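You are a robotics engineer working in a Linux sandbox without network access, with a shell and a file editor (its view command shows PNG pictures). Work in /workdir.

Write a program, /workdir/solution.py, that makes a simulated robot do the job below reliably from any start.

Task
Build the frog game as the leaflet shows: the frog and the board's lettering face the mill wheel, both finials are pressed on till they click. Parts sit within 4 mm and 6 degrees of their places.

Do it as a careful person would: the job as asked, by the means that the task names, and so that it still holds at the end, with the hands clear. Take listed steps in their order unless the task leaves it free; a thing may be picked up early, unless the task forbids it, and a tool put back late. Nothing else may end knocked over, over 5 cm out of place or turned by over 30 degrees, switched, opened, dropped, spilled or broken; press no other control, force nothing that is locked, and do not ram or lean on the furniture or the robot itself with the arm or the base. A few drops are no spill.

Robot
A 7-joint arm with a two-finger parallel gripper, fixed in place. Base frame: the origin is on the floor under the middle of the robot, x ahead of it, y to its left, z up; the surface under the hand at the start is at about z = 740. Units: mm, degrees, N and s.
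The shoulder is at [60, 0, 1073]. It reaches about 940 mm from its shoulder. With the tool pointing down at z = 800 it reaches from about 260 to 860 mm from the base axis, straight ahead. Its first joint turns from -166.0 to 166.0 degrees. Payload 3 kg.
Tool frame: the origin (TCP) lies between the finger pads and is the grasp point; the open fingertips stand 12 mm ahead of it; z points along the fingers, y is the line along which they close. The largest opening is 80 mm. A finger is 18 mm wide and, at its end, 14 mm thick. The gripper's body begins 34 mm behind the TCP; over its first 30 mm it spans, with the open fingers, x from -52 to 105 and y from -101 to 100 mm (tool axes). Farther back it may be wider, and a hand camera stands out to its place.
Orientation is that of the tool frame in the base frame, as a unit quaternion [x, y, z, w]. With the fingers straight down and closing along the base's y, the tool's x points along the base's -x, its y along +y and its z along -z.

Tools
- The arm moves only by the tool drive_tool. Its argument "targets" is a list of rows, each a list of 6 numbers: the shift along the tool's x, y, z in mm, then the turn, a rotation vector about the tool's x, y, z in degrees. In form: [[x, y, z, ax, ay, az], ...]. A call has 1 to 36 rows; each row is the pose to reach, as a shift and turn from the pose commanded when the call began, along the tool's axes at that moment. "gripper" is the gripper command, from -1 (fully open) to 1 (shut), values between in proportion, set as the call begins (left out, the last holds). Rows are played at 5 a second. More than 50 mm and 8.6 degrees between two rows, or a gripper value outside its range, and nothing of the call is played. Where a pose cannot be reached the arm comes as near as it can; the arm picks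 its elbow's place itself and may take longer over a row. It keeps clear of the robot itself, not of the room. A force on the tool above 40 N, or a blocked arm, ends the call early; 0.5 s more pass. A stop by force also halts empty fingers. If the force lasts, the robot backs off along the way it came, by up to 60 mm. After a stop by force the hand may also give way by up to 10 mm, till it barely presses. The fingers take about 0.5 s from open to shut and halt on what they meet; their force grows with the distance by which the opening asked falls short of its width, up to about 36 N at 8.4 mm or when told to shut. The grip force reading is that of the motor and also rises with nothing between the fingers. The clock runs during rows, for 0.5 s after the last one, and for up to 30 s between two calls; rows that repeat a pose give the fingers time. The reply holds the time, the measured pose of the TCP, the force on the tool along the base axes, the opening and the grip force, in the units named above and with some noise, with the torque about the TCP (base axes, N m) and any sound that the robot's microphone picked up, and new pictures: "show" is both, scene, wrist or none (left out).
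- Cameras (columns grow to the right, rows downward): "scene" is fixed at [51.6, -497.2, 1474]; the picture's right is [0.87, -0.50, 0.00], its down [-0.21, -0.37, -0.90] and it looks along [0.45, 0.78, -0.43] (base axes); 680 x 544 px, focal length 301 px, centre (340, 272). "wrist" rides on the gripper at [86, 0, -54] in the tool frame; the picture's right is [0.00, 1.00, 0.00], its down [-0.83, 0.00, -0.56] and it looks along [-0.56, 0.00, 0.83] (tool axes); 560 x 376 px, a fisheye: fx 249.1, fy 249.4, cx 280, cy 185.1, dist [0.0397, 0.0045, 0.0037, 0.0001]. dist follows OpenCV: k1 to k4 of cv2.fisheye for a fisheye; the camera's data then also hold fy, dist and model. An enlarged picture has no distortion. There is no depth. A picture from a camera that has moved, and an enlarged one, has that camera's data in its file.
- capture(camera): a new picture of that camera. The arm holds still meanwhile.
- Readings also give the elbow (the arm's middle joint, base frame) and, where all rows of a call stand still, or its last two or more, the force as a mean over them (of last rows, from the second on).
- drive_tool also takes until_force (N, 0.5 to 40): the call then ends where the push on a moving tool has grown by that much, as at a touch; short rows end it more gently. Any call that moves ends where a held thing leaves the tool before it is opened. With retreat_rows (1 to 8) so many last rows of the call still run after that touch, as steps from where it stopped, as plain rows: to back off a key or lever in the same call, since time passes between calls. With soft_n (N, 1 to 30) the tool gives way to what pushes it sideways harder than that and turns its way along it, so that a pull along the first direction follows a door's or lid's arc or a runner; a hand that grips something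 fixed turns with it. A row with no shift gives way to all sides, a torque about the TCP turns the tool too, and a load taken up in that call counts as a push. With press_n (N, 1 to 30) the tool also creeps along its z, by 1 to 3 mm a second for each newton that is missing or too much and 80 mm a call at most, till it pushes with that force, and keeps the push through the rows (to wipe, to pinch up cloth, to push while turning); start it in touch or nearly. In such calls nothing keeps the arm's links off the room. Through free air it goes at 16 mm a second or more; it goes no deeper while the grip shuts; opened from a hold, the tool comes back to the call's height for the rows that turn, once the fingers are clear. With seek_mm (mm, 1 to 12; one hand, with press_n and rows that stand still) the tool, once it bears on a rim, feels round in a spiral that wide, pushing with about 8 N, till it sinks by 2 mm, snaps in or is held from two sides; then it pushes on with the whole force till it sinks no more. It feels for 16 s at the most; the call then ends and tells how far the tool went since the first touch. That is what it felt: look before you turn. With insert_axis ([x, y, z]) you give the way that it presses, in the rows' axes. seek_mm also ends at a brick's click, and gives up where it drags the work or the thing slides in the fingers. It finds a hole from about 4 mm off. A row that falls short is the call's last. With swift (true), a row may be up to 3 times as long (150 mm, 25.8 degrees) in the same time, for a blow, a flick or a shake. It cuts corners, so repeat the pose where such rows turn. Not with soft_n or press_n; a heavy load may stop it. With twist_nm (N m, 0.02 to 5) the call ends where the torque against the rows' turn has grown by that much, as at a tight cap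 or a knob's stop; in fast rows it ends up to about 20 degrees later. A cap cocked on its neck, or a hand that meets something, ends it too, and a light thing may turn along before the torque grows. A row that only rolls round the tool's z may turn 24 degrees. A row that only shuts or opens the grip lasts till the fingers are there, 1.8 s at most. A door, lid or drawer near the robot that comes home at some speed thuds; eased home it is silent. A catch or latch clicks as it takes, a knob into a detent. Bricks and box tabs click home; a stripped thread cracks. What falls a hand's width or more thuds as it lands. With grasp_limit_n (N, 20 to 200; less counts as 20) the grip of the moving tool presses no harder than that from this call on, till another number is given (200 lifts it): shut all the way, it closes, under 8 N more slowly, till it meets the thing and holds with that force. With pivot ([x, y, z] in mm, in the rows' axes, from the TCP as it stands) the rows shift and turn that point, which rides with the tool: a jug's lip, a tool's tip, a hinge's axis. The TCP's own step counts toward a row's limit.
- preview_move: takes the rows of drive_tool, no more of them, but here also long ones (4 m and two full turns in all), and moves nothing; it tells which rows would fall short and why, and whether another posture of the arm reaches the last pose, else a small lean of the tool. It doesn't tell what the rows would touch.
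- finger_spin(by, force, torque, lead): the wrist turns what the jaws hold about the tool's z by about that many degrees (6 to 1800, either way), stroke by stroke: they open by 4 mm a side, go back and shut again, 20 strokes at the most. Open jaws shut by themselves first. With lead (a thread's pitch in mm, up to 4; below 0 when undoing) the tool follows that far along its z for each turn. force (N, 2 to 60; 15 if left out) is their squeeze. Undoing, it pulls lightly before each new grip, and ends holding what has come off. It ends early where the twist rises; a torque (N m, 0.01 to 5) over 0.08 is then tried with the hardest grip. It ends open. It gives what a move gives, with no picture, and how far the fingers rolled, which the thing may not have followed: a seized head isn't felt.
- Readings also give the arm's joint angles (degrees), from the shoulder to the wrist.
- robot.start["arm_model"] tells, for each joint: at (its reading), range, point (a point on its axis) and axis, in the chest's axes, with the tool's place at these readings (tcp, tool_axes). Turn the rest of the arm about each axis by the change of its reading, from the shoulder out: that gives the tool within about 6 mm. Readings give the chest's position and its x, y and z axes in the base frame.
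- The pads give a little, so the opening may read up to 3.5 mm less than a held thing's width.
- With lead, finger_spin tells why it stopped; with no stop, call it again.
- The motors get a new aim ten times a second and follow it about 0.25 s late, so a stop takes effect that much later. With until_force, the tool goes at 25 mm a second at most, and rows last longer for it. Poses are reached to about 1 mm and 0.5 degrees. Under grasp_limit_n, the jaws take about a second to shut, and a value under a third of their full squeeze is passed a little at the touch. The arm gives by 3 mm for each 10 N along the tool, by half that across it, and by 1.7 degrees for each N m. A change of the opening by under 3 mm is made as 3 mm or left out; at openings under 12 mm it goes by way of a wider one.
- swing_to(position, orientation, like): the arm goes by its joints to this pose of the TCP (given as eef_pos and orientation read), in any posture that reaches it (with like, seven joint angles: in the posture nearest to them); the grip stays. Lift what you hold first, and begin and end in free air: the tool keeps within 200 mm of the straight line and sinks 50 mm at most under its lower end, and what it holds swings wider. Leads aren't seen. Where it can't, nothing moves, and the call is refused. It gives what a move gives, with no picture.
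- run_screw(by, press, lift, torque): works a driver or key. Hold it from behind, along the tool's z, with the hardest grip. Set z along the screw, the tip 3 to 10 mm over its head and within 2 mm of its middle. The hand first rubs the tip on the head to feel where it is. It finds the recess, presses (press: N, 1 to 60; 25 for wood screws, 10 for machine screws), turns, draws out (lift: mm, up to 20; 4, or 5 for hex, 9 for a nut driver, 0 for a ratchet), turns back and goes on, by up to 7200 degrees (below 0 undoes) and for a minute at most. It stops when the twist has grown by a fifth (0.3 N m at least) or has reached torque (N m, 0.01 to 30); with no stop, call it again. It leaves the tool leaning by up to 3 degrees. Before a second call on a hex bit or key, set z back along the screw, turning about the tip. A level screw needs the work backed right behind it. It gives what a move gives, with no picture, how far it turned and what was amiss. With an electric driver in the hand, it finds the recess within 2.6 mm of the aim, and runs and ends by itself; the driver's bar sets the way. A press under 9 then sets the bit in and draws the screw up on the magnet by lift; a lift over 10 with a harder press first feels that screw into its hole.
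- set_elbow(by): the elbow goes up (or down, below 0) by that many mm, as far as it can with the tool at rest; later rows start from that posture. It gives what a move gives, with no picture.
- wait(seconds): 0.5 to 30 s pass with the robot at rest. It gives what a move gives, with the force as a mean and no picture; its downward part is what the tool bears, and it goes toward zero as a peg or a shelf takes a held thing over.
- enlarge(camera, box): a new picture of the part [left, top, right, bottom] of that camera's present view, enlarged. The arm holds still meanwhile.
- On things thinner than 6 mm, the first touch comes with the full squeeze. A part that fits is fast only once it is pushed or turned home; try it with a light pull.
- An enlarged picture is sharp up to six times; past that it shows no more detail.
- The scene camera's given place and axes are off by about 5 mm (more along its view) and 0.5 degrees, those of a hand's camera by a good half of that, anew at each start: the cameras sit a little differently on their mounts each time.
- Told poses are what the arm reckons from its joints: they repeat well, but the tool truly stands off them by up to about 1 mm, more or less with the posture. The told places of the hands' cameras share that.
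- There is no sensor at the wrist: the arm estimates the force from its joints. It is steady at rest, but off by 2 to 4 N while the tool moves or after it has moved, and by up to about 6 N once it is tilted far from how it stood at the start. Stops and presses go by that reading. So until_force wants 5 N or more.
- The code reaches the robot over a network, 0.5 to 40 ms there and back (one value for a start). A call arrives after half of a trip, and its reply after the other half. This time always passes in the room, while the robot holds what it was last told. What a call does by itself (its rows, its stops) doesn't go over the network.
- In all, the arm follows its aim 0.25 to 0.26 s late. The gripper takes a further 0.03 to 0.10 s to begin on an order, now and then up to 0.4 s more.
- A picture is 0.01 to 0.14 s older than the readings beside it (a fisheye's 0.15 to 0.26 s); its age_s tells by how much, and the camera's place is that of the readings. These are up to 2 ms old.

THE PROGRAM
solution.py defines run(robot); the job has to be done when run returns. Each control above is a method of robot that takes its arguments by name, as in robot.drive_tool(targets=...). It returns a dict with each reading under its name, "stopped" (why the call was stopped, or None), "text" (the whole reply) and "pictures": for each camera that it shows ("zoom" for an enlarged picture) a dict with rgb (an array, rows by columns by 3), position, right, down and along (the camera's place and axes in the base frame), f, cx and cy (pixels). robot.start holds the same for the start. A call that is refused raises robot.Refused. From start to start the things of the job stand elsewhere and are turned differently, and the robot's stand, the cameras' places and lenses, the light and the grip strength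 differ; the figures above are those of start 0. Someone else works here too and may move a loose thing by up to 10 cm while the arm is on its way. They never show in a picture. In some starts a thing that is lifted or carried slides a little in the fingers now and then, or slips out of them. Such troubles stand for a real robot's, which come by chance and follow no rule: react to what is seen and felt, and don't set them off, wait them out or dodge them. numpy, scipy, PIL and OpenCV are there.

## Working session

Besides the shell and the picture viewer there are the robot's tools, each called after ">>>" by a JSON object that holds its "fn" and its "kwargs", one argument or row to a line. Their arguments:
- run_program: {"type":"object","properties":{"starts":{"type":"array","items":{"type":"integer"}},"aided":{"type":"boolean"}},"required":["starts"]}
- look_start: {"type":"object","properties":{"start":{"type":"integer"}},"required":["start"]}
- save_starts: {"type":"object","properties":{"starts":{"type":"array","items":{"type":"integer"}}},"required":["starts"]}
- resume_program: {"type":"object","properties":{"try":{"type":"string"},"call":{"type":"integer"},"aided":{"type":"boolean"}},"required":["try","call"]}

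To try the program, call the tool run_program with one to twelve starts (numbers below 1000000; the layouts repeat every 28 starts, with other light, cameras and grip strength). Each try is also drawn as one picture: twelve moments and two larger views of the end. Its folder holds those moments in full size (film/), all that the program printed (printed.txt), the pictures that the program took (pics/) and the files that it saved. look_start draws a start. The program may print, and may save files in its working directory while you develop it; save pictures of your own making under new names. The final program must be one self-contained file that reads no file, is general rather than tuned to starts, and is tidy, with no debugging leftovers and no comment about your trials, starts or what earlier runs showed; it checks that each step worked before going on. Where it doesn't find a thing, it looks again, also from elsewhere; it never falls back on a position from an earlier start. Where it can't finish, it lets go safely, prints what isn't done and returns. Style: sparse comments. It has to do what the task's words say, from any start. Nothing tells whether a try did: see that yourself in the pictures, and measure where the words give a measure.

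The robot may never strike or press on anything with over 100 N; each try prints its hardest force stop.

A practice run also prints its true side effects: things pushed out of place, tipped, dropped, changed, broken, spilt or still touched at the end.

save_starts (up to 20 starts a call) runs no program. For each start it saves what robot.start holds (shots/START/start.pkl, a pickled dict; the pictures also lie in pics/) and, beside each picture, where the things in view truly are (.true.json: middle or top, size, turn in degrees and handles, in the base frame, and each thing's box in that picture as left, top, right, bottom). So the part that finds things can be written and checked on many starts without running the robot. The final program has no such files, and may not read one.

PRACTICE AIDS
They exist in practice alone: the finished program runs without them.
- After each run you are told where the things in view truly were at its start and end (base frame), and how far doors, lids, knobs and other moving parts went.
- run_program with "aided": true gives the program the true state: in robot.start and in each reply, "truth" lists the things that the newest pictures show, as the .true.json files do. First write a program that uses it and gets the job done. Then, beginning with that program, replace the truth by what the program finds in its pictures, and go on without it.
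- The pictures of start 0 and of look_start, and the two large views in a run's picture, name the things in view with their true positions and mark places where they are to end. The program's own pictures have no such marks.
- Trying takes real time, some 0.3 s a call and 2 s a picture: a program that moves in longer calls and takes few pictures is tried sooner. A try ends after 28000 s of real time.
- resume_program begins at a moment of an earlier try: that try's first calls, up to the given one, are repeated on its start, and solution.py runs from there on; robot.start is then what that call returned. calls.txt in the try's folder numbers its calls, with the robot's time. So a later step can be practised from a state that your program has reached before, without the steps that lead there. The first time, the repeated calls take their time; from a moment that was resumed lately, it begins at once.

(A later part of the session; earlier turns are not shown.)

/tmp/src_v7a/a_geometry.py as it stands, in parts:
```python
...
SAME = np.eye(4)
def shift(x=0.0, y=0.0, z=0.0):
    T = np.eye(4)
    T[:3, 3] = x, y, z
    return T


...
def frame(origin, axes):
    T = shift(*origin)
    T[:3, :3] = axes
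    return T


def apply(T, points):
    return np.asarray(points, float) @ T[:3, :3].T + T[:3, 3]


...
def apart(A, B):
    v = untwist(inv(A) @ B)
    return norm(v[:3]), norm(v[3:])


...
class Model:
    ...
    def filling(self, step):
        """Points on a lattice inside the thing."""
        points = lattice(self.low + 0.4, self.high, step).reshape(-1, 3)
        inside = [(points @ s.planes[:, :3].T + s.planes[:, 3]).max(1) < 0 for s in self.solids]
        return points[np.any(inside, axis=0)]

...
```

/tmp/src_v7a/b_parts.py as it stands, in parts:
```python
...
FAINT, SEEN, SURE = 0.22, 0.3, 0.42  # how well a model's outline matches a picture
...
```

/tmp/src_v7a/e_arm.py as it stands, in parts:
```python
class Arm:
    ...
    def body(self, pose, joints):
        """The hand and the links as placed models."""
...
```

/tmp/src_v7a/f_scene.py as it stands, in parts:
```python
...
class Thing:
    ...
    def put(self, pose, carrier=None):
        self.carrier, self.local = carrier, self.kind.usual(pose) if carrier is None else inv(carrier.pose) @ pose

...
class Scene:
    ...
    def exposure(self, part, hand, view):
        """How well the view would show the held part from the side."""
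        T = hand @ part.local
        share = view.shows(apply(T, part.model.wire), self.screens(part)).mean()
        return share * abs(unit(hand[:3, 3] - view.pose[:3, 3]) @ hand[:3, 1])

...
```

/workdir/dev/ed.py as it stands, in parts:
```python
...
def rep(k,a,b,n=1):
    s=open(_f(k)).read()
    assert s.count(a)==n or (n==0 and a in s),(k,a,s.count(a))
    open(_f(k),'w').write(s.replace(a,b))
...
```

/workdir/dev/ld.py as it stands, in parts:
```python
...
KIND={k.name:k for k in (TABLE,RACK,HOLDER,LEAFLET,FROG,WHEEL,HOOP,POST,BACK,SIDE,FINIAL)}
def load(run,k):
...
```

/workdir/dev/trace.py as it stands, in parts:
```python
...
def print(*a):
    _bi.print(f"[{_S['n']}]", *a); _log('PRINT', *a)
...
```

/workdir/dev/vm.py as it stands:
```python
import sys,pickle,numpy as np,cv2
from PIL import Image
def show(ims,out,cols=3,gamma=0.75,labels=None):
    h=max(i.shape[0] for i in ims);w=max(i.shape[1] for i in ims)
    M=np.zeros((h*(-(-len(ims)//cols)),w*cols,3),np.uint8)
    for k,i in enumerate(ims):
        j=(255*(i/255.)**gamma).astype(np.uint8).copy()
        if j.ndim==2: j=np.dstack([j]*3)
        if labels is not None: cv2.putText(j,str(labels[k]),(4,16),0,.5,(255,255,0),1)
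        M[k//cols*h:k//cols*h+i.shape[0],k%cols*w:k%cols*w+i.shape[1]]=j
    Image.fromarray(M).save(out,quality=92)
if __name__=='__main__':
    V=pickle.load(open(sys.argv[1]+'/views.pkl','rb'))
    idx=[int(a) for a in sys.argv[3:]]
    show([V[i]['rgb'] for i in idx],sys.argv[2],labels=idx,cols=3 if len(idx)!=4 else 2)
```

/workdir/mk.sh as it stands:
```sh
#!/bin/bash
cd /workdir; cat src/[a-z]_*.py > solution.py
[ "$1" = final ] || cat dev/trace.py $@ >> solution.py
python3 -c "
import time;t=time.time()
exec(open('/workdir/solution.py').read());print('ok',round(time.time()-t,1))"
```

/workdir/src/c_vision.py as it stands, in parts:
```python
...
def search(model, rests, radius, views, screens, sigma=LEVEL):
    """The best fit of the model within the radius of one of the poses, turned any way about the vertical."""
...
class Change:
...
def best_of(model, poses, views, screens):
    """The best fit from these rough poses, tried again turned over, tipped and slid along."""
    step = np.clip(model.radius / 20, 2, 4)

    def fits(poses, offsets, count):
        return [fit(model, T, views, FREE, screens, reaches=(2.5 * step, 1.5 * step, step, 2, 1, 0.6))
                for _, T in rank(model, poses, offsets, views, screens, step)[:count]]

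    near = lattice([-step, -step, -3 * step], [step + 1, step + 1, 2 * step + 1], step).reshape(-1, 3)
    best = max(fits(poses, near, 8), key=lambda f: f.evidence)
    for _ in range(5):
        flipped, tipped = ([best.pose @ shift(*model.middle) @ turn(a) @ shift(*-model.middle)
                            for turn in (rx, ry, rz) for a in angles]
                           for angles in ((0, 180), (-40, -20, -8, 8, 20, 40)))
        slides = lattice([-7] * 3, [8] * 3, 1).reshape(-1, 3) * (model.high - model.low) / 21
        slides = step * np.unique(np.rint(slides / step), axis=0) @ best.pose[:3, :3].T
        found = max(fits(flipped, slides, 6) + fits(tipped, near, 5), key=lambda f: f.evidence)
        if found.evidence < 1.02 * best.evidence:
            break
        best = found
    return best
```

```bash
cd /workdir && python3 - <<'P' | tail -50
import glob,re
for r in sorted(glob.glob('runs/0[23][0-9]_*')):
    if int(r[5:8])<26: continue
    try: L=open(r+'/log.txt').read().split('\n')
    except: continue
    for a,b in zip(L,L[1:]):
        m=re.match(r'SLID from ([\d.]+) n=(\d+) False',b)
        k=re.search(r'measure_held (.*) q=([\d.]+) n=(\d+).* d (\[.*?\]) tr(.*)',a)
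        if m and k:
            kq,kn=float(m[1]),int(m[2]);q,n=float(k[2]),int(k[3])
            d=(q-.15)*n-(kq-.15)*kn
            if kq>.36: print(r[5:],k[1][:6],kq,kn,'->',q,n,round(d),re.sub(' +',' ',k[4]),re.sub(' +',' ',k[5]))
P
```

```text
035_start60 corner 0.53 187 -> 0.69 187 30 [ 1.5 -0.3 -0.9 0.1 0.4 0.2]  [-1.2 -0.7 -0.7] 139/0
035_start61 corner 0.43 187 -> 0.56 175 19 [ 0.6 0.2 14.4 0.4 -0.3 0.1]  [-0.2 0.6 1.7] -48/0
036_start62 side b 0.52 220 -> 0.71 213 38 [ 2.1 -1.2 -3.2 0.5 0.9 1.1]  [ 0.5 -0.9 -3.4] 26/1
036_start63 corner 0.57 187 -> 0.71 187 26 [ 1.8 0.1 -1.8 -0.1 0.2 0. ]  [ 1.2 1. -1.1] -144/0
036_start63 back b 0.48 98 -> 0.64 104 19 [-0.8 0.3 4.9 0.1 -0.7 0. ]  [-0.1 1.1 -1.1] 82/26
037_start60 side b 0.4 78 -> 0.59 86 18 [-13.5 -0.8 4.7 -0.1 13.3 0.7]  [ 5.3 6. -1.6] -41/159
037_start60 side b 0.73 50 -> 0.66 100 22 [-19.1 -0. 14.8 -0. 8.2 0. ]  [2.6 4.4 5.6] -41/159
037_start60 side b 0.53 52 -> 0.7 97 34 [-22.6 0.1 6.1 -0.4 18.9 0.5]  [4.3 5.1 8.3] -41/161
037_start60 side b 0.53 44 -> 0.64 92 28 [-16.4 -0. 8.8 -0.3 19.5 0.4]  [3.9 5.5 9. ] -41/160
037_start60 side b 0.47 64 -> 0.66 101 31 [-12.2 -0. 8.2 0.3 12.1 0.2]  [2.4 3.1 6.1] -41/167
037_start60 side b 0.54 79 -> 0.67 78 10 [ 4.9 0.2 -5.4 -0.1 1. 0.1]  [ 0.3 0.9 -0.7] -41/154
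037_start60 side b 0.53 70 -> 0.77 76 21 [ 7.6 0. -0.3 0.2 3.9 -0.2]  [ -3.7 -1.4 -12.4] -41/172
037_start60 side b 0.5 88 -> 0.68 95 20 [ 6.7 0.2 -2.8 -0.2 3.9 -0.3]  [-5.6 -4.4 -5.6] -42/180
037_start60 side b 0.53 89 -> 0.61 102 13 [-5.2 -0.1 -3.7 -0.7 12. 0.1]  [-3.6 -3.9 5.8] -42/180
037_start60 side b 0.51 95 -> 0.55 113 11 [-17.3 -0.4 0.1 -0.5 17.9 0. ]  [-3. -3.7 20.9] -42/180
037_start60 side b 0.46 116 -> 0.5 145 15 [-17.5 -0.5 0.1 -0.3 17.6 0.1]  [-3.2 -4.6 21. ] -42/179
037_start60 side b 0.48 144 -> 0.58 151 17 [-11.1 0.4 14.4 0.2 0.7 0.3]  [ 4.7 1.3 39.9] -41/163
037_start60 side b 0.62 124 -> 0.62 161 17 [-0.6 0.3 0.7 0.2 -0.1 -0. ]  [ 4.9 2.3 40.4] -40/162
037_start62 back b 0.49 104 -> 0.59 120 17 [-14.9 -0.6 5.1 -0.1 3.4 0.1]  [13.7 5.9 2.5] 27/1
037_start62 back b 0.47 215 -> 0.71 213 50 [ 2.6 0.7 0.9 -0.5 0.1 0. ]  [-0.1 -0. 1.5] -148/0
037_start62 back b 0.52 101 -> 0.64 110 17 [-17.9 0.3 2.4 0. 8.5 0.6]  [-10. -5.3 3.7] 27/1
037_start62 back b 0.49 101 -> 0.63 111 19 [-6. 0. 5.1 -0.1 7.9 0.6]  [-2.4 -1.6 1.7] 27/0
037_start62 back b 0.49 102 -> 0.65 110 20 [-2.9 0. 3.9 -0.1 6.9 0.3]  [-1.4 -1.3 2.7] 27/1
037_start62 corner 0.44 151 -> 0.57 150 19 [ 1.3 -0.5 -2.8 0.2 -1.1 -0.4]  [-1. -0. -0.5] 28/2
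037_start63 corner 0.55 187 -> 0.71 185 29 [ 1.7 -0.1 -1.5 0.2 0.1 -0.2]  [ 0.8 0.8 -1.8] -144/0
```

```bash
cd /workdir && grep -n "moved = best.evidence" -A5 src/f_scene.py; cat dev/c111.py | head -30; grep -n "best_of side\|search side\|rest side" runs/037_start60/log.txt | head -8 | cut -c1-140
```

```text
251:        moved = best.evidence > 1.3 * kept.evidence
252-        if moved:
253-            part.gripped = inv(hand) @ best.pose
254-        part.put((best if moved else kept).pose, self.arm)
255-        return chunky or not moved or any(self.exposure(part, hand, view) > 0.2 for view in views[1:])
256-
from pl import *
R='/workdir/runs/034_start111/pics/'
def pic(n,kind='zoom'):
    j=json.load(open(f'{R}{n:03d}_{kind}.json'));j['rgb']=cv2.imread(f'{R}{n:03d}_{kind}.png')[...,::-1].copy()
    return j
def setup(ns=(415,418,421)):
    b=world(111%28);sc=b.scene
    for q in sc.parts[:7]: q.put(q.seat.pose,q.seat.stand)
    p=min(sc.parts[7:9],key=lambda q:q.middle[1])
    V=[View(pic(n),Camera()) for n in ns]
    starts=[shift(200,637,740)@resting(p.model,rz(a)@ry(t)) for a in(-55,-48,-42) for t in (15,25,35,45)]
    f=best_of(p.model,starts,V,sc.screens(p));p.put(f.pose);p.fallen=True
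    print(f.merit,p.middle,'lean',angle(f.pose[:3,2],EZ),'yaw',heading(f.pose[:3,1])-90,'bottom',bottom(p.model,f.pose),'top',top(p.model,f.pose))
    return b,p
if __name__=='__main__':
    print(json.load(open(R+'415_zoom.json')).keys())
    setup((479,482,485));setup((1539,1542,1545))
    b,p=setup();sc=b.scene
    print('holds',len(list(b.holds(p,p.pose))))
    d=b.plan_nudge(p);print('nudge',d and (d[0],d[1]))
    tw=[q for q in sc.parts[7:9] if q is not p][0]
    print(p.seat.pose[:3,3],tw.seat.pose[:3,3])
    tw.put(tw.seat.pose,tw.seat.stand)
    print('holds without twin',len(list(b.holds(p,p.pose))))
656:  FIT80 search side board q=0.23 n=601 [ 69. 724. 752.] 122/90 d  tr [-4.  16.8 17.8] -59/90
657:  FIT81 best_of side board q=0.44 n=724 [ 77. 722. 770.] 110/91 d  tr [-12.3  19.    0.3] -59/90
658:  FIT82 best_of side board q=0.44 n=716 [ 77. 722. 770.] 111/91 d  tr [-12.   19.1   0.3] -59/90
659:  FIT83 rest side board q=0.19 n=651 [ 79. 724. 752.] 150/90 d [1.8 1.7 0.  0.  0.  0. ] tr [-13.8  17.4  17.8] -59/90
683:  FIT88 rest side board q=0.16 n=866 [ 79. 724. 752.] -174/90 d [ 1.8  1.7  0.1 -0.   0.   0. ] tr [-13.8  17.4  17.8] -59/90
1375:  FIT201 search side board q=0.15 n=572 [283. 394. 744.] 29/90 d  tr [-27.5  17.6  50.3] -42/172
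1376:  FIT202 best_of side board q=0.48 n=661 [255. 414. 791.] -42/173 d  tr [-0.5 -1.7  3.3] -42/172
1377:  FIT203 best_of side board q=0.48 n=662 [255. 414. 791.] -42/173 d  tr [-0.5 -1.7  3.3] -42/172
```

```bash
cd /workdir && cat > /tmp/e.py <<'E'
exec(open('/workdir/dev/ed.py').read())
rep('f','''        if moved:
            part.gripped = inv(hand) @ best.pose
        part.put((best if moved else kept).pose, self.arm)
        return chunky or not moved or any(self.exposure(part, hand, view) > 0.2 for view in views[1:])
''','''        certain = chunky or not moved or any(self.exposure(part, hand, view) > 0.2 for view in views[1:])
        if moved and (certain or kept.merit < SURE or apart(kept.pose, best.pose)[1] < 3):
            kept, part.gripped = best, inv(hand) @ best.pose
        part.put(kept.pose, self.arm)
        return certain
''')
rep('c','''    for _ in range(5):
        flipped, tipped = ([best.pose @ shift(*model.middle) @ turn(a) @ shift(*-model.middle)
                            for turn in (rx, ry, rz) for a in angles]
                           for angles in ((0, 180), (-40, -20, -8, 8, 20, 40)))
''','''    body = model.filling(2)
    pivots = shift(*model.middle), frame(body.mean(0), np.linalg.eigh(np.cov(body.T))[1])
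    flips = [SAME, *(P @ turn(180) @ inv(P) for P in pivots for turn in (rx, ry, rz))]
    tips = [pivots[0] @ turn(a) @ inv(pivots[0]) for turn in (rx, ry, rz) for a in (-40, -20, -8, 8, 20, 40)]
    for _ in range(5):
''')
rep('c','fits(flipped, slides, 6) + fits(tipped, near, 5)','fits(best.pose @ flips, slides, 6) + fits(best.pose @ tips, near, 5)')
E
python3 /tmp/e.py; awk 'length>120' src/*.py; ./mk.sh final; sed -n 1,25p dev/pl.py; grep -n "^def inv\|^def frame\|import.*inv" -A4 src/a_geometry.py | head -30
```

```text
ok 1.2
from ld import *
import json
def world(s):
    st=pickle.load(open(f'/workdir/shots/{s}/start.pkl','rb'))
    class R:
        start=st
        def capture(s,camera): return st
    b=Builder(R());sc=b.scene
    tr=[]
    for f in glob.glob(f'/workdir/shots/{s}/pics/*.true.json'):
        j=json.load(open(f));tr+=j if isinstance(j,list) else j['things']
    tr=list({(t['name'],tuple(t['centre'])):t for t in tr}.values())
    def P(t):
        T=shift(*t['centre'])@rz(t['yaw'])
        if t['name']=='mill wheel': return T
        if t['name']=='finial': T=T@ry(90)
        return T@shift(z=-t['size'][2]/2)
    by=lambda n:[P(t) for t in tr if t['name']==n]
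    sc.table.put(by('game table')[0])
    if by('back board'): sc.rack.put(by('back board')[0]@inv(sc.parts[6].local))
    h=by('hoop')
    if len(h)==2: H=h[0].copy();H[:3,3]=(h[0][:3,3]+h[1][:3,3])/2;sc.holder.put(H@shift(0,30,-5.5))
    sc.leaflet.put(pickle.load(open('/workdir/dev/leaf.pkl','rb'))[s])
    for p,T in zip(sc.parts[:1],by('frog')): p.put(raised(T,.5))
    for p,T in zip(sc.parts[1:2],by('mill wheel')): p.put(raised(T,.4))
10:from numpy.linalg import inv, norm
11-from scipy.ndimage import gaussian_filter, maximum_filter
12-from scipy.spatial import ConvexHull, KDTree
13-from scipy.spatial.transform import Rotation
14-
--
49:def frame(origin, axes):
50-    T = shift(*origin)
51-    T[:3, :3] = axes
52-    return T
53-
```

```bash
cd /workdir/dev && cat ld.py | head -40
```

```text
import sys,pickle,glob,time
sys.path.insert(0,'/workdir/dev')
for _f in sorted(glob.glob('/workdir/src/[a-z]_*.py')): exec(open(_f).read())
from vm import show
np.set_printoptions(precision=2,suppress=True,linewidth=170)
KIND={k.name:k for k in (TABLE,RACK,HOLDER,LEAFLET,FROG,WHEEL,HOOP,POST,BACK,SIDE,FINIAL)}
def load(run,k):
    d=pickle.load(open(glob.glob(f'/workdir/runs/{run}/f{k:03d}.pkl')[0],'rb'))
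    V=[]
    for v in d['views']:
        cam=Camera();cam.error=v.get('error',d['error']);S=v.get('screens',[d['T']])
        S=[(hand_model(round(d['gap'])),S[0])]+[(ROD,T) for T in S[1:]] if v.get('fixed') else [(gripper_model(round(d['gap'])),S[0])]
        V.append(View(dict(v,rgb=cv2.imdecode(v['rgb'],1)[...,::-1].copy()),cam,S))
    d['views']=V
    ref=d['guess'] if d['guess'] is not None else d['pose']
    d['screens']=[(KIND[n].model,T) for n,T in d['things'] if T is not None and not(n==d['name'] and min(apart(T,ref)[0],apart(T,d['pose'])[0])<20)]
    return d
def overlay(view,items,screens=(),s=1):
    im=cv2.resize(view.lens['rgb'],None,fx=s,fy=s,interpolation=cv2.INTER_CUBIC).copy()
    for m,T in items:
        i,o=visible_edges(m,T,view,screens)
        for u,oo in zip(view.project(apply(T,m.points[i])),o):
            u=(u+.5)*s-.5
            cv2.circle(im,(int(u[0]*16),int(u[1]*16)),10,(0,255,255) if oo else (0,0,255),-1,cv2.LINE_AA,4)
    return im
```

```bash
cd /workdir/dev && cat > flip.py <<'P'
from ld import *
import re
cases=[('037_start60',81)]
for r in sorted(glob.glob('/workdir/runs/03[2-7]_*'))[::2]:
    try: t=open(r+'/log.txt').read()
    except OSError: continue
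    seen=set()
    for m in re.finditer(r'FIT(\d+) best_of ([a-z ]+) q',t):
        if m[2] not in seen: seen.add(m[2]); cases.append((r.split('/')[-1],int(m[1])))
for run,k in cases[:10]:
    d=load(run,k);m=KIND[d['name']].model;t=time.time()
    f=best_of(m,[d['pose']],d['views'],d['screens'])
    e=lambda T:min([norm(x['centre']-apply(T,m.middle)) for x in d['truth'] if x['name']==d['name']],default=-1)
    print(run,k,d['name'],f'{f.merit:.2f}',f.count,f'err {e(d["pose"]):.1f} -> {e(f.pose):.1f}',f'{time.time()-t:.1f}s')
P
python3 flip.py
```

```text
037_start60 81 side board 0.67 720 err 22.6 -> 1.4 2.9s
035_start60 66 back board 0.63 1031 err 1.3 -> 1.4 1.8s
036_start60 63 back board 0.90 370 err 957.4 -> 957.4 2.8s
036_start60 73 side board 0.73 688 err 1.0 -> 1.0 1.5s
036_start62 44 back board 0.58 789 err 0.6 -> 0.6 1.9s
036_start62 79 side board 0.77 716 err 0.3 -> 0.3 1.5s
037_start60 63 back board 0.69 64 err 885.3 -> 873.3 1.9s
037_start60 81 side board 0.67 720 err 22.6 -> 1.4 2.9s
037_start62 40 back board 0.46 1111 err 0.9 -> 0.9 1.9s
037_start62 133 side board 0.67 722 err 0.6 -> 0.6 1.3s
```

```bash
cd /workdir && ./mk.sh final && sed -n 1,32p solution.py && python3 - <<'P'
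import ast,re,collections
s=open('/workdir/solution.py').read();t=ast.parse(s)
w=collections.Counter(re.findall(r'\w+',s))
names=[n.name for n in ast.walk(t) if isinstance(n,(ast.FunctionDef,ast.ClassDef))]
names+=[a.asname or a.name for n in ast.walk(t) if isinstance(n,(ast.Import,ast.ImportFrom)) for a in n.names]
names+=[n.id for n in ast.walk(t) if isinstance(n,ast.Name) and isinstance(n.ctx,ast.Store)]
names+=[n.attr for n in ast.walk(t) if isinstance(n,ast.Attribute) and isinstance(n.ctx,ast.Store)]
print('once:',sorted({n for n in names if w[n]<2}))
print([l for l in s.split('\n') if re.search(r'truth|open\(|pickle|imwrite|trial|debug',l)])
print(len(s.split('\n')),max(map(len,s.split('\n'))))
P
cd dev && timeout 400 python3 pl.py 0 6 2>&1 | tail -6 | cut -c1-200; rm -rf /tmp/src_v7; cp -r /workdir/src /tmp/src_v7
```

```text
ok 0.9
"""Builds the frog game. Lengths are in mm, angles in degrees, poses are 4x4 matrices."""
import itertools
import time
from contextlib import suppress
from dataclasses import dataclass, replace
from functools import lru_cache

import cv2
import numpy as np
from numpy.linalg import inv, norm
from scipy.ndimage import gaussian_filter, maximum_filter
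from scipy.spatial import ConvexHull, KDTree
from scipy.spatial.transform import Rotation

# ---------------------------------------------------------------- geometry

EX, EY, EZ = np.eye(3)
SAME = np.eye(4)


def shift(x=0.0, y=0.0, z=0.0):
    T = np.eye(4)
    T[:3, 3] = x, y, z
    return T


def twist(v):
    T = shift(*v[:3])
    T[:3, :3] = cv2.Rodrigues(np.radians(np.array(v[3:], float)))[0]
    return T


once: ['run']
[]
2103 120
 0: fr1:0 mi1:0 ho0:10 ho3:28 ASIDE fi DRAG25(27s) fi19:17[w36>None 90 14s] co1:0 co1:24 ba0:8 si1:0 si1:8 fi3:51 fi13:0[w26>None 90 19s] fi3:51
 6: fr1:0 mi1:0 ho0:10 ho3:28 co1:0 co1:24 ba1:16 si6:4L si0:0 fi4:35 fi8:35
```

>>> {"fn": "run_program", "kwargs": {
  "starts": [112,113,114,115,116,117,118,119,120,121],
  "aided": false
}}

```text
start 112: the program ran to its end; ended at 839 s after 654 calls; force stops 0; side effects: none; picture: runs/038_start112/film.png
truly, at the start (base frame, mm): game table middle [421.0, 500.0, 791.0], turned -126.0 degrees; corner post middle [732.0, 412.0, 808.0], turned -49.0 degrees; hoop middle [696.0, 369.0, 779.0], turned -49.0 degrees; corner post middle [771.0, 367.0, 808.0], turned -49.0 degrees; hoop middle [755.0, 301.0, 779.0], turned -49.0 degrees; back board middle [282.0, 782.0, 807.0], turned 46.0 degrees; side board middle [319.0, 746.0, 794.0], turned -44.0 degrees; side board middle [356.0, 710.0, 794.0], turned -44.0 degrees; frog middle [591.0, 348.0, 777.0], turned 55.0 degrees; mill wheel middle [565.0, 170.0, 754.0], turned 142.0 degrees; finial middle [493.0, 233.0, 754.0], turned -175.0 degrees
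truly, at the end (base frame, mm): game table middle [421.0, 500.0, 791.0], turned -126.0 degrees; corner post middle [573.0, 553.0, 853.0], turned 144.0 degrees; hoop middle [424.0, 597.0, 823.0], turned -126.0 degrees; corner post middle [418.0, 339.0, 853.0], turned -126.0 degrees; hoop middle [330.0, 467.0, 823.0], turned 54.0 degrees; back board middle [495.0, 446.0, 869.0], turned -126.0 degrees; side board middle [343.0, 393.0, 856.0], turned -126.0 degrees; side board middle [498.0, 607.0, 856.0], turned -126.0 degrees; frog middle [452.0, 477.0, 847.0], turned -126.0 degrees; mill wheel middle [377.0, 531.0, 833.0], turned -126.0 degrees; finial middle [418.0, 339.0, 923.0], turned 176.0 degrees; finial middle [573.0, 553.0, 923.0], turned -87.0 degrees; board rack middle [319.0, 746.0, 753.0], turned -44.0 degrees; leaflet middle [656.0, 749.0, 873.0], turned -45.0 degrees
frog: it is not where it was
finial: it slipped out of the fingers
The frog game is built.

start 113: the program ran to its end; ended at 1191 s after 731 calls; force stops 0; side effects: none; picture: runs/038_start113/film.png
truly, at the start (base frame, mm): game table middle [343.0, 513.0, 791.0], turned -128.0 degrees; corner post middle [590.0, 433.0, 808.0], turned -36.0 degrees; hoop middle [566.0, 383.0, 779.0], turned -36.0 degrees; corner post middle [638.0, 397.0, 808.0], turned -36.0 degrees; hoop middle [638.0, 329.0, 779.0], turned -36.0 degrees; back board middle [113.0, 746.0, 807.0], turned 56.0 degrees; side board middle [156.0, 717.0, 794.0], turned -34.0 degrees; side board middle [199.0, 688.0, 794.0], turned -34.0 degrees; frog middle [481.0, 317.0, 777.0], turned 13.0 degrees; mill wheel middle [522.0, 153.0, 754.0], turned -160.0 degrees; finial middle [523.0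, 253.0, 754.0], turned -115.0 degrees; finial middle [755.0, 222.0, 754.0], turned -68.0 degrees
truly, at the end (base frame, mm): game table middle [343.0, 513.0, 791.0], turned -128.0 degrees; corner post middle [497.0, 561.0, 853.0], turned -128.0 degrees; hoop middle [350.0, 609.0, 823.0], turned -128.0 degrees; corner post middle [334.0, 353.0, 853.0], turned 142.0 degrees; hoop middle [252.0, 484.0, 823.0], turned 52.0 degrees; back board middle [416.0, 457.0, 869.0], turned -128.0 degrees; side board middle [148.0, 727.0, 794.0], turned -40.0 degrees; side board middle [449.0, 304.0, 744.0], turned -21.0 degrees; frog middle [374.0, 489.0, 847.0], turned -128.0 degrees; mill wheel middle [301.0, 547.0, 833.0], turned 52.0 degrees; finial middle [164.0, 27.0, 60.0], turned -157.0 degrees; finial middle [755.0, 222.0, 754.0], turned -68.0 degrees
side board: it slipped out of the fingers
side board: pushing did not move it
side board: the fingers did not close on it
side board: the fingers did not close on it
side board: it is not where it was
side board: it is not where it was
side board: there is no way to get at it
Not done: side board, side board, finial, finial.

start 114: the program ran to its end; ended at 638 s after 540 calls; force stops 0; side effects: none; picture: runs/038_start114/film.png
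truly, at the start (base frame, mm): game table middle [308.0, 540.0, 791.0], turned -37.0 degrees; corner post middle [617.0, 467.0, 808.0], turned -43.0 degrees; hoop middle [586.0, 420.0, 779.0], turned -43.0 degrees; corner post middle [660.0, 425.0, 808.0], turned -43.0 degrees; hoop middle [652.0, 358.0, 779.0], turned -43.0 degrees; back board middle [153.0, 830.0, 807.0], turned 33.0 degrees; side board middle [181.0, 786.0, 794.0], turned -57.0 degrees; side board middle [209.0, 742.0, 794.0], turned -57.0 degrees; frog middle [459.0, 324.0, 777.0], turned 121.0 degrees; mill wheel middle [586.0, 130.0, 754.0], turned 139.0 degrees; finial middle [626.0, 179.0, 754.0], turned -114.0 degrees; finial middle [477.0, 663.0, 754.0], turned 110.0 degrees
truly, at the end (base frame, mm): game table middle [308.0, 540.0, 791.0], turned -37.0 degrees; corner post middle [259.0, 693.0, 853.0], turned 53.0 degrees; hoop middle [212.0, 546.0, 823.0], turned 143.0 degrees; corner post middle [469.0, 533.0, 853.0], turned -127.0 degrees; hoop middle [339.0, 448.0, 823.0], turned -37.0 degrees; back board middle [363.0, 613.0, 869.0], turned -37.0 degrees; side board middle [413.0, 461.0, 856.0], turned -37.0 degrees; side board middle [203.0, 620.0, 856.0], turned -38.0 degrees; frog middle [332.0, 571.0, 847.0], turned -38.0 degrees; mill wheel middle [275.0, 497.0, 833.0], turned -38.0 degrees; finial middle [469.0, 533.0, 923.0], turned -34.0 degrees; finial middle [259.0, 693.0, 923.0], turned -161.0 degrees; leaflet middle [569.0, 788.0, 873.0], turned -50.0 degrees; board rack middle [181.0, 786.0, 753.0], turned -57.0 degrees
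The frog game is built.

start 115: the program ran to its end; ended at 575 s after 487 calls; force stops 0; side effects: none; picture: runs/038_start115/film.png
truly, at the start (base frame, mm): game table middle [464.0, 463.0, 791.0], turned 130.0 degrees; corner post middle [674.0, 353.0, 808.0], turned -47.0 degrees; hoop middle [640.0, 308.0, 779.0], turned -47.0 degrees; corner post middle [715.0, 309.0, 808.0], turned -47.0 degrees; hoop middle [702.0, 242.0, 779.0], turned -47.0 degrees; back board middle [187.0, 725.0, 807.0], turned 47.0 degrees; side board middle [225.0, 689.0, 794.0], turned -43.0 degrees; side board middle [263.0, 653.0, 794.0], turned -43.0 degrees; frog middle [751.0, 132.0, 777.0], turned -70.0 degrees; mill wheel middle [787.0, 426.0, 754.0], turned -10.0 degrees; finial middle [488.0, 182.0, 754.0], turned -1.0 degrees; finial middle [589.0, 255.0, 754.0], turned -47.0 degrees
truly, at the end (base frame, mm): game table middle [464.0, 463.0, 791.0], turned 130.0 degrees; corner post middle [477.0, 303.0, 853.0], turned -141.0 degrees; hoop middle [556.0, 436.0, 823.0], turned 130.0 degrees; corner post middle [309.0, 507.0, 853.0], turned -140.0 degrees; hoop middle [455.0, 560.0, 823.0], turned -51.0 degrees; back board middle [394.0, 405.0, 869.0], turned 129.0 degrees; side board middle [380.0, 565.0, 856.0], turned 130.0 degrees; side board middle [548.0, 362.0, 856.0], turned 129.0 degrees; frog middle [434.0, 439.0, 847.0], turned 129.0 degrees; mill wheel middle [506.0, 498.0, 833.0], turned 130.0 degrees; finial middle [477.0, 303.0, 923.0], turned -131.0 degrees; finial middle [309.0, 507.0, 923.0], turned -81.0 degrees; post holder middle [693.0, 296.0, 751.0], turned -47.0 degrees; leaflet middle [600.0, 687.0, 873.0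], turned -49.0 degrees
The frog game is built.

start 116: the program ran to its end; ended at 971 s after 751 calls; force stops 0; side effects: none; picture: runs/038_start116/film.png
truly, at the start (base frame, mm): game table middle [297.0, 618.0, 791.0], turned 139.0 degrees; corner post middle [514.0, 499.0, 808.0], turned -20.0 degrees; hoop middle [504.0, 444.0, 779.0], turned -20.0 degrees; corner post middle [570.0, 478.0, 808.0], turned -20.0 degrees; hoop middle [588.0, 413.0, 779.0], turned -20.0 degrees; back board middle [30.0, 825.0, 807.0], turned 40.0 degrees; side board middle [64.0, 785.0, 794.0], turned -50.0 degrees; side board middle [97.0, 746.0, 794.0], turned -50.0 degrees; frog middle [352.0, 372.0, 777.0], turned 138.0 degrees; mill wheel middle [331.0, 296.0, 754.0], turned -43.0 degrees; finial middle [504.0, 314.0, 754.0], turned 152.0 degrees; finial middle [416.0, 227.0, 754.0], turned 120.0 degrees; board rack middle [64.0, 785.0, 753.0], turned -50.0 degrees
truly, at the end (base frame, mm): game table middle [297.0, 618.0, 791.0], turned 139.0 degrees; corner post middle [337.0, 462.0, 853.0], turned -41.0 degrees; hoop middle [394.0, 606.0, 823.0], turned -41.0 degrees; corner post middle [137.0, 635.0, 853.0], turned 49.0 degrees; hoop middle [272.0, 711.0, 823.0], turned -41.0 degrees; back board middle [237.0, 548.0, 869.0], turned 139.0 degrees; side board middle [197.0, 704.0, 856.0], turned 139.0 degrees; side board middle [398.0, 532.0, 856.0], turned 139.0 degrees; frog middle [272.0, 588.0, 847.0], turned 139.0 degrees; mill wheel middle [333.0, 658.0, 833.0], turned -41.0 degrees; finial middle [337.0, 462.0, 923.0], turned -71.0 degrees; finial middle [137.0, 635.0, 923.0], turned 29.0 degrees; leaflet middle [489.0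, 838.0, 873.0], turned -49.0 degrees; board rack middle [64.0, 785.0, 753.0], turned -49.0 degrees; post holder middle [557.0, 457.0, 751.0], turned -21.0 degrees
frog: it slipped out of the fingers
finial: it slipped out of the fingers
finial: the fingers did not close on it
The frog game is built.

start 117: the program ran to its end; ended at 910 s after 729 calls; force stops 0; side effects: none; picture: runs/038_start117/film.png
truly, at the start (base frame, mm): game table middle [297.0, 532.0, 791.0], turned 44.0 degrees; corner post middle [599.0, 424.0, 808.0], turned -48.0 degrees; hoop middle [565.0, 379.0, 779.0], turned -48.0 degrees; corner post middle [639.0, 379.0, 808.0], turned -48.0 degrees; hoop middle [625.0, 312.0, 779.0], turned -48.0 degrees; back board middle [132.0, 762.0, 807.0], turned 24.0 degrees; side board middle [153.0, 715.0, 794.0], turned -66.0 degrees; side board middle [174.0, 667.0, 794.0], turned -66.0 degrees; frog middle [519.0, 481.0, 777.0], turned 72.0 degrees; mill wheel middle [555.0, 68.0, 754.0], turned -87.0 degrees; finial middle [515.0, 166.0, 754.0], turned 154.0 degrees; finial middle [676.0, 237.0, 754.0], turned 165.0 degrees; post holder middle [617.0, 366.0, 751.0], turned -48.0 degrees
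truly, at the end (base frame, mm): game table middle [297.0, 532.0, 791.0], turned 44.0 degrees; corner post middle [138.0, 507.0, 853.0], turned 133.0 degrees; hoop middle [277.0, 439.0, 823.0], turned 44.0 degrees; corner post middle [328.0, 690.0, 853.0], turned 44.0 degrees; hoop middle [392.0, 549.0, 823.0], turned -136.0 degrees; back board middle [233.0, 599.0, 869.0], turned 44.0 degrees; side board middle [392.0, 624.0, 856.0], turned 44.0 degrees; side board middle [202.0, 441.0, 856.0], turned 44.0 degrees; frog middle [270.0, 560.0, 847.0], turned 44.0 degrees; mill wheel middle [333.0, 493.0, 833.0], turned -136.0 degrees; finial middle [138.0, 507.0, 923.0], turned -82.0 degrees; finial middle [328.0, 690.0, 923.0], turned -16.0 degrees; board rack middle [153.0, 715.0, 753.0], turned -66.0 degrees; leaflet middle [625.0, 667.0, 873.0], turned -35.0 degrees
mill wheel: it slipped out of the fingers
hoop: it slipped out of the fingers
finial: the fingers did not close on it
The frog game is built.

start 118: the program ran to its end; ended at 563 s after 482 calls; force stops 0; side effects: none; picture: runs/038_start118/film.png
truly, at the start (base frame, mm): game table middle [382.0, 575.0, 791.0], turned 27.0 degrees; corner post middle [673.0, 467.0, 808.0], turned -46.0 degrees; hoop middle [641.0, 422.0, 779.0], turned -46.0 degrees; corner post middle [715.0, 424.0, 808.0], turned -46.0 degrees; hoop middle [703.0, 357.0, 779.0], turned -46.0 degrees; back board middle [174.0, 804.0, 807.0], turned 29.0 degrees; side board middle [200.0, 758.0, 794.0], turned -61.0 degrees; side board middle [225.0, 713.0, 794.0], turned -61.0 degrees; frog middle [558.0, 207.0, 777.0], turned 54.0 degrees; mill wheel middle [752.0, 199.0, 754.0], turned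 -31.0 degrees; finial middle [664.0, 270.0, 754.0], turned -157.0 degrees; finial middle [438.0, 348.0, 754.0], turned 83.0 degrees; post holder middle [693.0, 411.0, 751.0], turned -46.0 degrees
truly, at the end (base frame, mm): game table middle [382.0, 575.0, 791.0], turned 27.0 degrees; corner post middle [222.0, 598.0, 853.0], turned -63.0 degrees; hoop middle [334.0, 491.0, 823.0], turned 27.0 degrees; corner post middle [458.0, 717.0, 853.0], turned 27.0 degrees; hoop middle [477.0, 564.0, 823.0], turned 27.0 degrees; back board middle [340.0, 658.0, 869.0], turned 27.0 degrees; side board middle [500.0, 634.0, 856.0], turned 27.0 degrees; side board middle [264.0, 516.0, 856.0], turned 27.0 degrees; frog middle [364.0, 610.0, 847.0], turned 26.0 degrees; mill wheel middle [406.0, 528.0, 833.0], turned -153.0 degrees; finial middle [222.0, 598.0, 923.0], turned -17.0 degrees; finial middle [458.0, 717.0, 923.0], turned -178.0 degrees; leaflet middle [574.0, 849.0, 873.0], turned -48.0 degrees; board rack middle [199.0, 759.0, 753.0], turned -61.0 degrees
The frog game is built.

start 119: the program ran to its end; ended at 528 s after 465 calls; force stops 0; side effects: none; picture: runs/038_start119/film.png
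truly, at the start (base frame, mm): game table middle [354.0, 464.0, 791.0], turned -54.0 degrees; corner post middle [514.0, 292.0, 808.0], turned -38.0 degrees; hoop middle [488.0, 243.0, 779.0], turned -38.0 degrees; corner post middle [561.0, 256.0, 808.0], turned -38.0 degrees; hoop middle [559.0, 188.0, 779.0], turned -38.0 degrees; back board middle [85.0, 666.0, 807.0], turned 78.0 degrees; side board middle [136.0, 655.0, 794.0], turned -12.0 degrees; side board middle [187.0, 644.0, 794.0], turned -12.0 degrees; frog middle [260.0, 290.0, 777.0], turned 81.0 degrees; mill wheel middle [761.0, 185.0, 754.0], turned 131.0 degrees; finial middle [587.0, 69.0, 754.0], turned -77.0 degrees; finial middle [490.0, 120.0, 754.0], turned 129.0 degrees; post holder middle [542.0, 239.0, 751.0], turned -38.0 degrees
truly, at the end (base frame, mm): game table middle [354.0, 464.0, 791.0], turned -54.0 degrees; corner post middle [351.0, 625.0, 853.0], turned -144.0 degrees; hoop middle [263.0, 496.0, 823.0], turned 126.0 degrees; corner post middle [507.0, 412.0, 853.0], turned 35.0 degrees; hoop middle [358.0, 368.0, 823.0], turned -54.0 degrees; back board middle [428.0, 518.0, 869.0], turned -54.0 degrees; side board middle [432.0, 357.0, 856.0], turned -54.0 degrees; side board middle [277.0, 571.0, 856.0], turned -54.0 degrees; frog middle [385.0, 487.0, 847.0], turned -53.0 degrees; mill wheel middle [311.0, 432.0, 833.0], turned 126.0 degrees; finial middle [507.0, 412.0, 923.0], turned -55.0 degrees; finial middle [351.0, 625.0, 923.0], turned -24.0 degrees; leaflet middle [562.0, 663.0, 873.0], turned -56.0 degrees; board rack middle [136.0, 655.0, 753.0], turned -12.0 degrees; post holder middle [542.0, 239.0, 751.0], turned -38.0 degrees
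The frog game is built.

start 120: the program ran to its end; ended at 554 s after 482 calls; force stops 0; side effects: none; picture: runs/038_start120/film.png
truly, at the start (base frame, mm): game table middle [420.0, 462.0, 791.0], turned 28.0 degrees; corner post middle [654.0, 365.0, 808.0], turned -29.0 degrees; hoop middle [636.0, 312.0, 779.0], turned -29.0 degrees; corner post middle [707.0, 336.0, 808.0], turned -29.0 degrees; hoop middle [715.0, 268.0, 779.0], turned -29.0 degrees; back board middle [201.0, 719.0, 807.0], turned 73.0 degrees; side board middle [251.0, 704.0, 794.0], turned -17.0 degrees; side board middle [301.0, 688.0, 794.0], turned -17.0 degrees; frog middle [640.0, 181.0, 777.0], turned 85.0 degrees; mill wheel middle [566.0, 115.0, 754.0], turned -81.0 degrees; finial middle [470.0, 197.0, 754.0], turned 143.0 degrees; finial middle [626.0, 42.0, 754.0], turned 40.0 degrees; post holder middle [690.0, 316.0, 751.0], turned -29.0 degrees
truly, at the end (base frame, mm): game table middle [420.0, 462.0, 791.0], turned 28.0 degrees; corner post middle [260.0, 481.0, 853.0], turned -152.0 degrees; hoop middle [375.0, 377.0, 823.0], turned -152.0 degrees; corner post middle [493.0, 605.0, 853.0], turned 118.0 degrees; hoop middle [516.0, 452.0, 823.0], turned 28.0 degrees; back board middle [376.0, 543.0, 869.0], turned 28.0 degrees; side board middle [537.0, 523.0, 856.0], turned 28.0 degrees; side board middle [302.0, 401.0, 856.0], turned 28.0 degrees; frog middle [401.0, 497.0, 847.0], turned 28.0 degrees; mill wheel middle [445.0, 414.0, 833.0], turned -152.0 degrees; finial middle [493.0, 605.0, 923.0], turned -108.0 degrees; finial middle [260.0, 481.0, 923.0], turned 59.0 degrees; leaflet middle [698.0, 620.0, 873.0], turned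 -44.0 degrees; post holder middle [690.0, 316.0, 751.0], turned -29.0 degrees
The frog game is built.

start 121: the program ran to its end; ended at 564 s after 507 calls; force stops 0; side effects: none; picture: runs/038_start121/film.png
truly, at the start (base frame, mm): game table middle [312.0, 621.0, 791.0], turned -140.0 degrees; corner post middle [547.0, 562.0, 808.0], turned -66.0 degrees; hoop middle [501.0, 531.0, 779.0], turned -66.0 degrees; corner post middle [571.0, 507.0, 808.0], turned -66.0 degrees; hoop middle [537.0, 448.0, 779.0], turned -66.0 degrees; back board middle [83.0, 791.0, 807.0], turned 50.0 degrees; side board middle [122.0, 758.0, 794.0], turned -40.0 degrees; side board middle [162.0, 725.0, 794.0], turned -40.0 degrees; frog middle [402.0, 426.0, 777.0], turned -178.0 degrees; mill wheel middle [602.0, 149.0, 754.0], turned -111.0 degrees; finial middle [551.0, 299.0, 754.0], turned -69.0 degrees; finial middle [498.0, 342.0, 754.0], turned -126.0 degrees; post holder middle [547.0, 502.0, 751.0], turned -66.0 degrees
truly, at the end (base frame, mm): game table middle [312.0, 621.0, 791.0], turned -140.0 degrees; corner post middle [472.0, 636.0, 853.0], turned -140.0 degrees; hoop middle [338.0, 714.0, 823.0], turned 40.0 degrees; corner post middle [270.0, 466.0, 853.0], turned -50.0 degrees; hoop middle [216.0, 610.0, 823.0], turned 40.0 degrees; back board middle [372.0, 551.0, 869.0], turned -140.0 degrees; side board middle [211.0, 536.0, 856.0], turned -140.0 degrees; side board middle [412.0, 706.0, 856.0], turned -140.0 degrees; frog middle [337.0, 591.0, 847.0], turned -140.0 degrees; mill wheel middle [277.0, 663.0, 833.0], turned -140.0 degrees; finial middle [472.0, 636.0, 923.0], turned -111.0 degrees; finial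 middle [270.0, 466.0, 923.0], turned -52.0 degrees; post holder middle [547.0, 502.0, 751.0], turned -66.0 degrees; board rack middle [122.0, 758.0, 753.0], turned -40.0 degrees; leaflet middle [555.0, 871.0, 873.0], turned -56.0 degrees
The frog game is built.
```

```bash
cd /workdir && cp solution.py /tmp/solution_v7.py && python3 - <<'P'
import numpy as np
# table; post, hoop, post, hoop, back, side, side, frog, wheel, finial, finial: x, y, yaw from the run's report
R={112:[(421,500,-126),(573,553,144),(424,597,-126),(418,339,-126),(330,467,54),(495,446,-126),(343,393,-126),(498,607,-126),(452,477,-126),(377,531,-126),(418,339,0),(573,553,0)],
114:[(308,540,-37),(259,693,53),(212,546,143),(469,533,-127),(339,448,-37),(363,613,-37),(413,461,-37),(203,620,-38),(332,571,-38),(275,497,-38),(469,533,0),(259,693,0)],
115:[(464,463,130),(477,303,-141),(556,436,130),(309,507,-140),(455,560,-51),(394,405,129),(380,565,130),(548,362,129),(434,439,129),(506,498,130),(477,303,0),(309,507,0)],
116:[(297,618,139),(337,462,-41),(394,606,-41),(137,635,49),(272,711,-41),(237,548,139),(197,704,139),(398,532,139),(272,588,139),(333,658,-41),(337,462,0),(137,635,0)],
117:[(297,532,44),(138,507,133),(277,439,44),(328,690,44),(392,549,-136),(233,599,44),(392,624,44),(202,441,44),(270,560,44),(333,493,-136),(138,507,0),(328,690,0)],
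118:[(382,575,27),(222,598,-63),(334,491,27),(458,717,27),(477,564,27),(340,658,27),(500,634,27),(264,516,27),(364,610,26),(406,528,-153),(222,598,0),(458,717,0)],
119:[(354,464,-54),(351,625,-144),(263,496,126),(507,412,35),(358,368,-54),(428,518,-54),(432,357,-54),(277,571,-54),(385,487,-53),(311,432,126),(507,412,0),(351,625,0)],
120:[(420,462,28),(260,481,-152),(375,377,-152),(493,605,118),(516,452,28),(376,543,28),(537,523,28),(302,401,28),(401,497,28),(445,414,-152),(493,605,0),(260,481,0)],
121:[(312,621,-140),(472,636,-140),(338,714,40),(270,466,-50),(216,610,40),(372,551,-140),(211,536,-140),(412,706,-140),(337,591,-140),(277,663,-140),(472,636,0),(270,466,0)]}
S=[(132.1,92.1,90),(80,-54,180),(132.1,92.1,90),(80,-54,180),(0,92.1,360),(132.2,0,360),(132.2,0,360),(0,39.2,360),(0,-54,180),(132.1,92.1,1),(132.1,92.1,1)]
for k,(t,*P) in R.items():
    a=np.radians(t[2]);d=[];e=[]
    for p,s in zip(P,S):
        z=complex(p[0]-t[0],p[1]-t[1])*np.exp(-1j*a)
        d.append(np.hypot(abs(z.real)-s[0],z.imag-s[1]));e.append(abs((p[2]-t[2]+s[2]/2)%s[2]-s[2]/2))
    print(k,f'worst {max(d):.1f} mm {max(e):.0f} deg', 'clicks',open(f'/workdir/runs/038_start{k}/calls.txt').read().count('snap'))
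P
ls runs/038_start113 runs/038_start113/film; grep -n "thud" runs/038_start113/calls.txt | cut -c1-200 | head; sed -n '380,383p' runs/038_start113/calls.txt | cut -c1-200
```

```text
112 worst 0.8 mm 0 deg clicks 0
114 worst 1.1 mm 1 deg clicks 0
115 worst 2.1 mm 1 deg clicks 0
116 worst 1.4 mm 0 deg clicks 0
117 worst 1.5 mm 1 deg clicks 0
118 worst 1.3 mm 1 deg clicks 0
119 worst 1.1 mm 1 deg clicks 0
120 worst 1.7 mm 0 deg clicks 0
121 worst 1.3 mm 0 deg clicks 0
runs/038_start113:
calls.txt
film
film.png
pics
printed.txt
solution.py

runs/038_start113/film:
00_0s.png
01_48s.png
02_87s.png
03_115s.png
04_164s.png
05_245s.png
06_344s.png
07_497s.png
08_726s.png
09_861s.png
10_1035s.png
11_1191s.png
380 496.6 s swing_to
381 497.7 s wait
382 497.7 s capture
383 499.4 s swing_to
```

View /workdir/runs/038_start113/film.png

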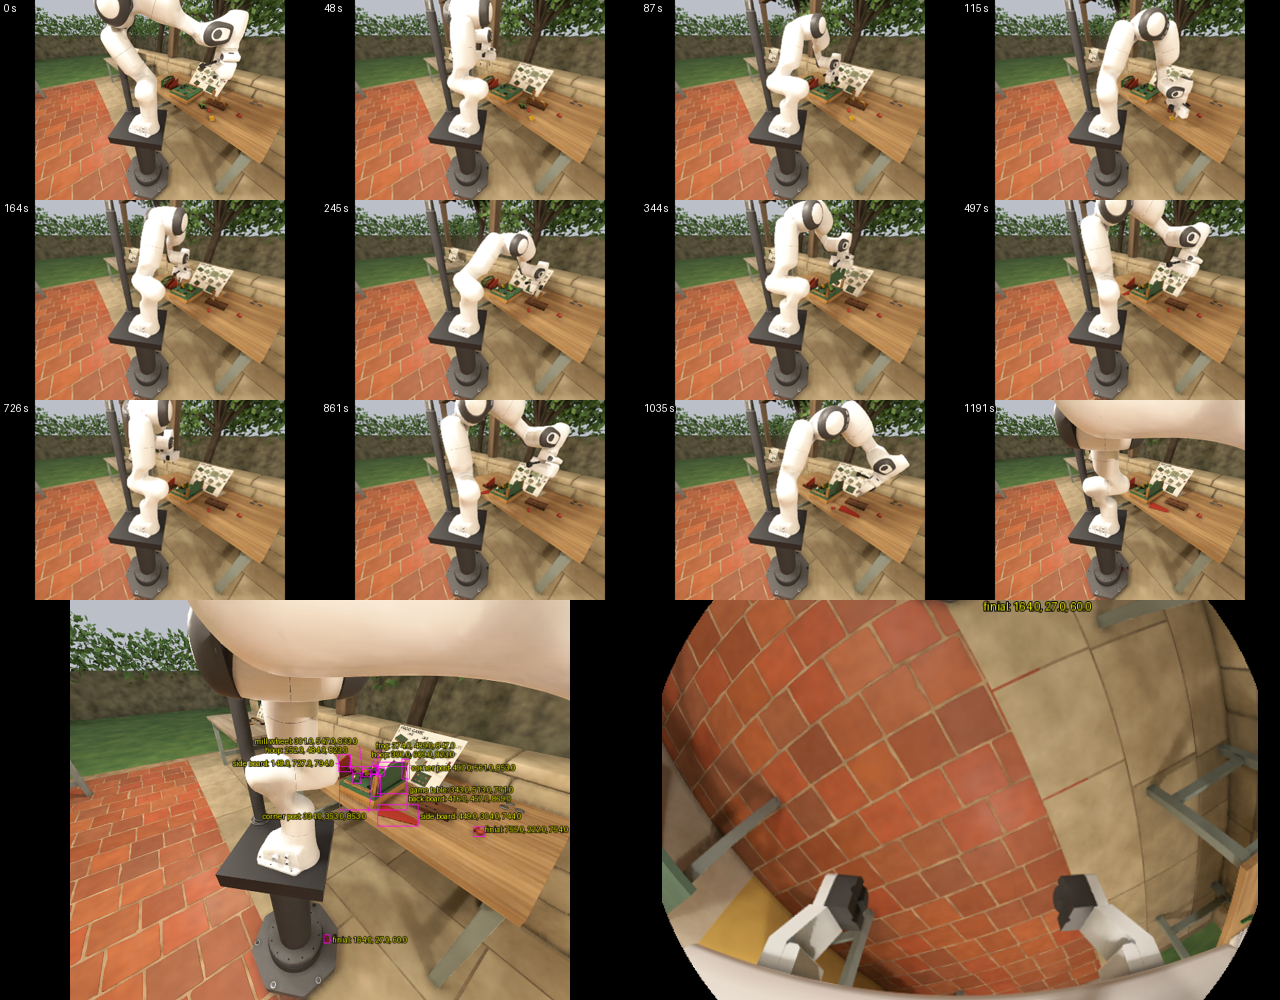

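```bash
cd /workdir && python3 - <<'P'
import cv2,glob,numpy as np
F=sorted(glob.glob('runs/038_start113/film/*.png'))[6:]
I=[cv2.imread(f) for f in F];h,w=I[0].shape[:2]
C=[cv2.putText(cv2.resize(i[int(.33*h):int(.66*h),int(.45*w):int(.88*w)],(560,344),interpolation=cv2.INTER_CUBIC),f.split('_')[-1][:-4],(5,20),0,.7,(0,255,255),2) for i,f in zip(I,F)]
cv2.imwrite('v/a.jpg',np.vstack([np.hstack(C[:3]),np.hstack(C[3:])]))
Z=sorted(glob.glob('runs/038_start113/pics/*_zoom.png'),key=lambda f:int(f.split('/')[-1].split('_')[0]))
print(len(Z),[f.split('/')[-1][:-9] for f in Z[-45:]])
Z=Z[-42:]
C=[cv2.putText(cv2.resize(cv2.imread(f),(270,200),interpolation=cv2.INTER_AREA),f.split('/')[-1][:-9],(5,20),0,.6,(0,255,255),2) for f in Z]
cv2.imwrite('v/b.jpg',np.vstack([np.hstack(C[k:k+7]) for k in range(0,42,7)]))
P
```

```text
170 ['686', '693', '707', '708', '709', '710', '711', '712', '713', '714', '717', '719', '720', '721', '722', '727', '728', '729', '730', '735', '736', '737', '738', '742', '743', '744', '745', '750', '751', '755', '756', '757', '764', '765', '766', '767', '770', '772', '773', '774', '775', '780', '781', '782', '783']
```

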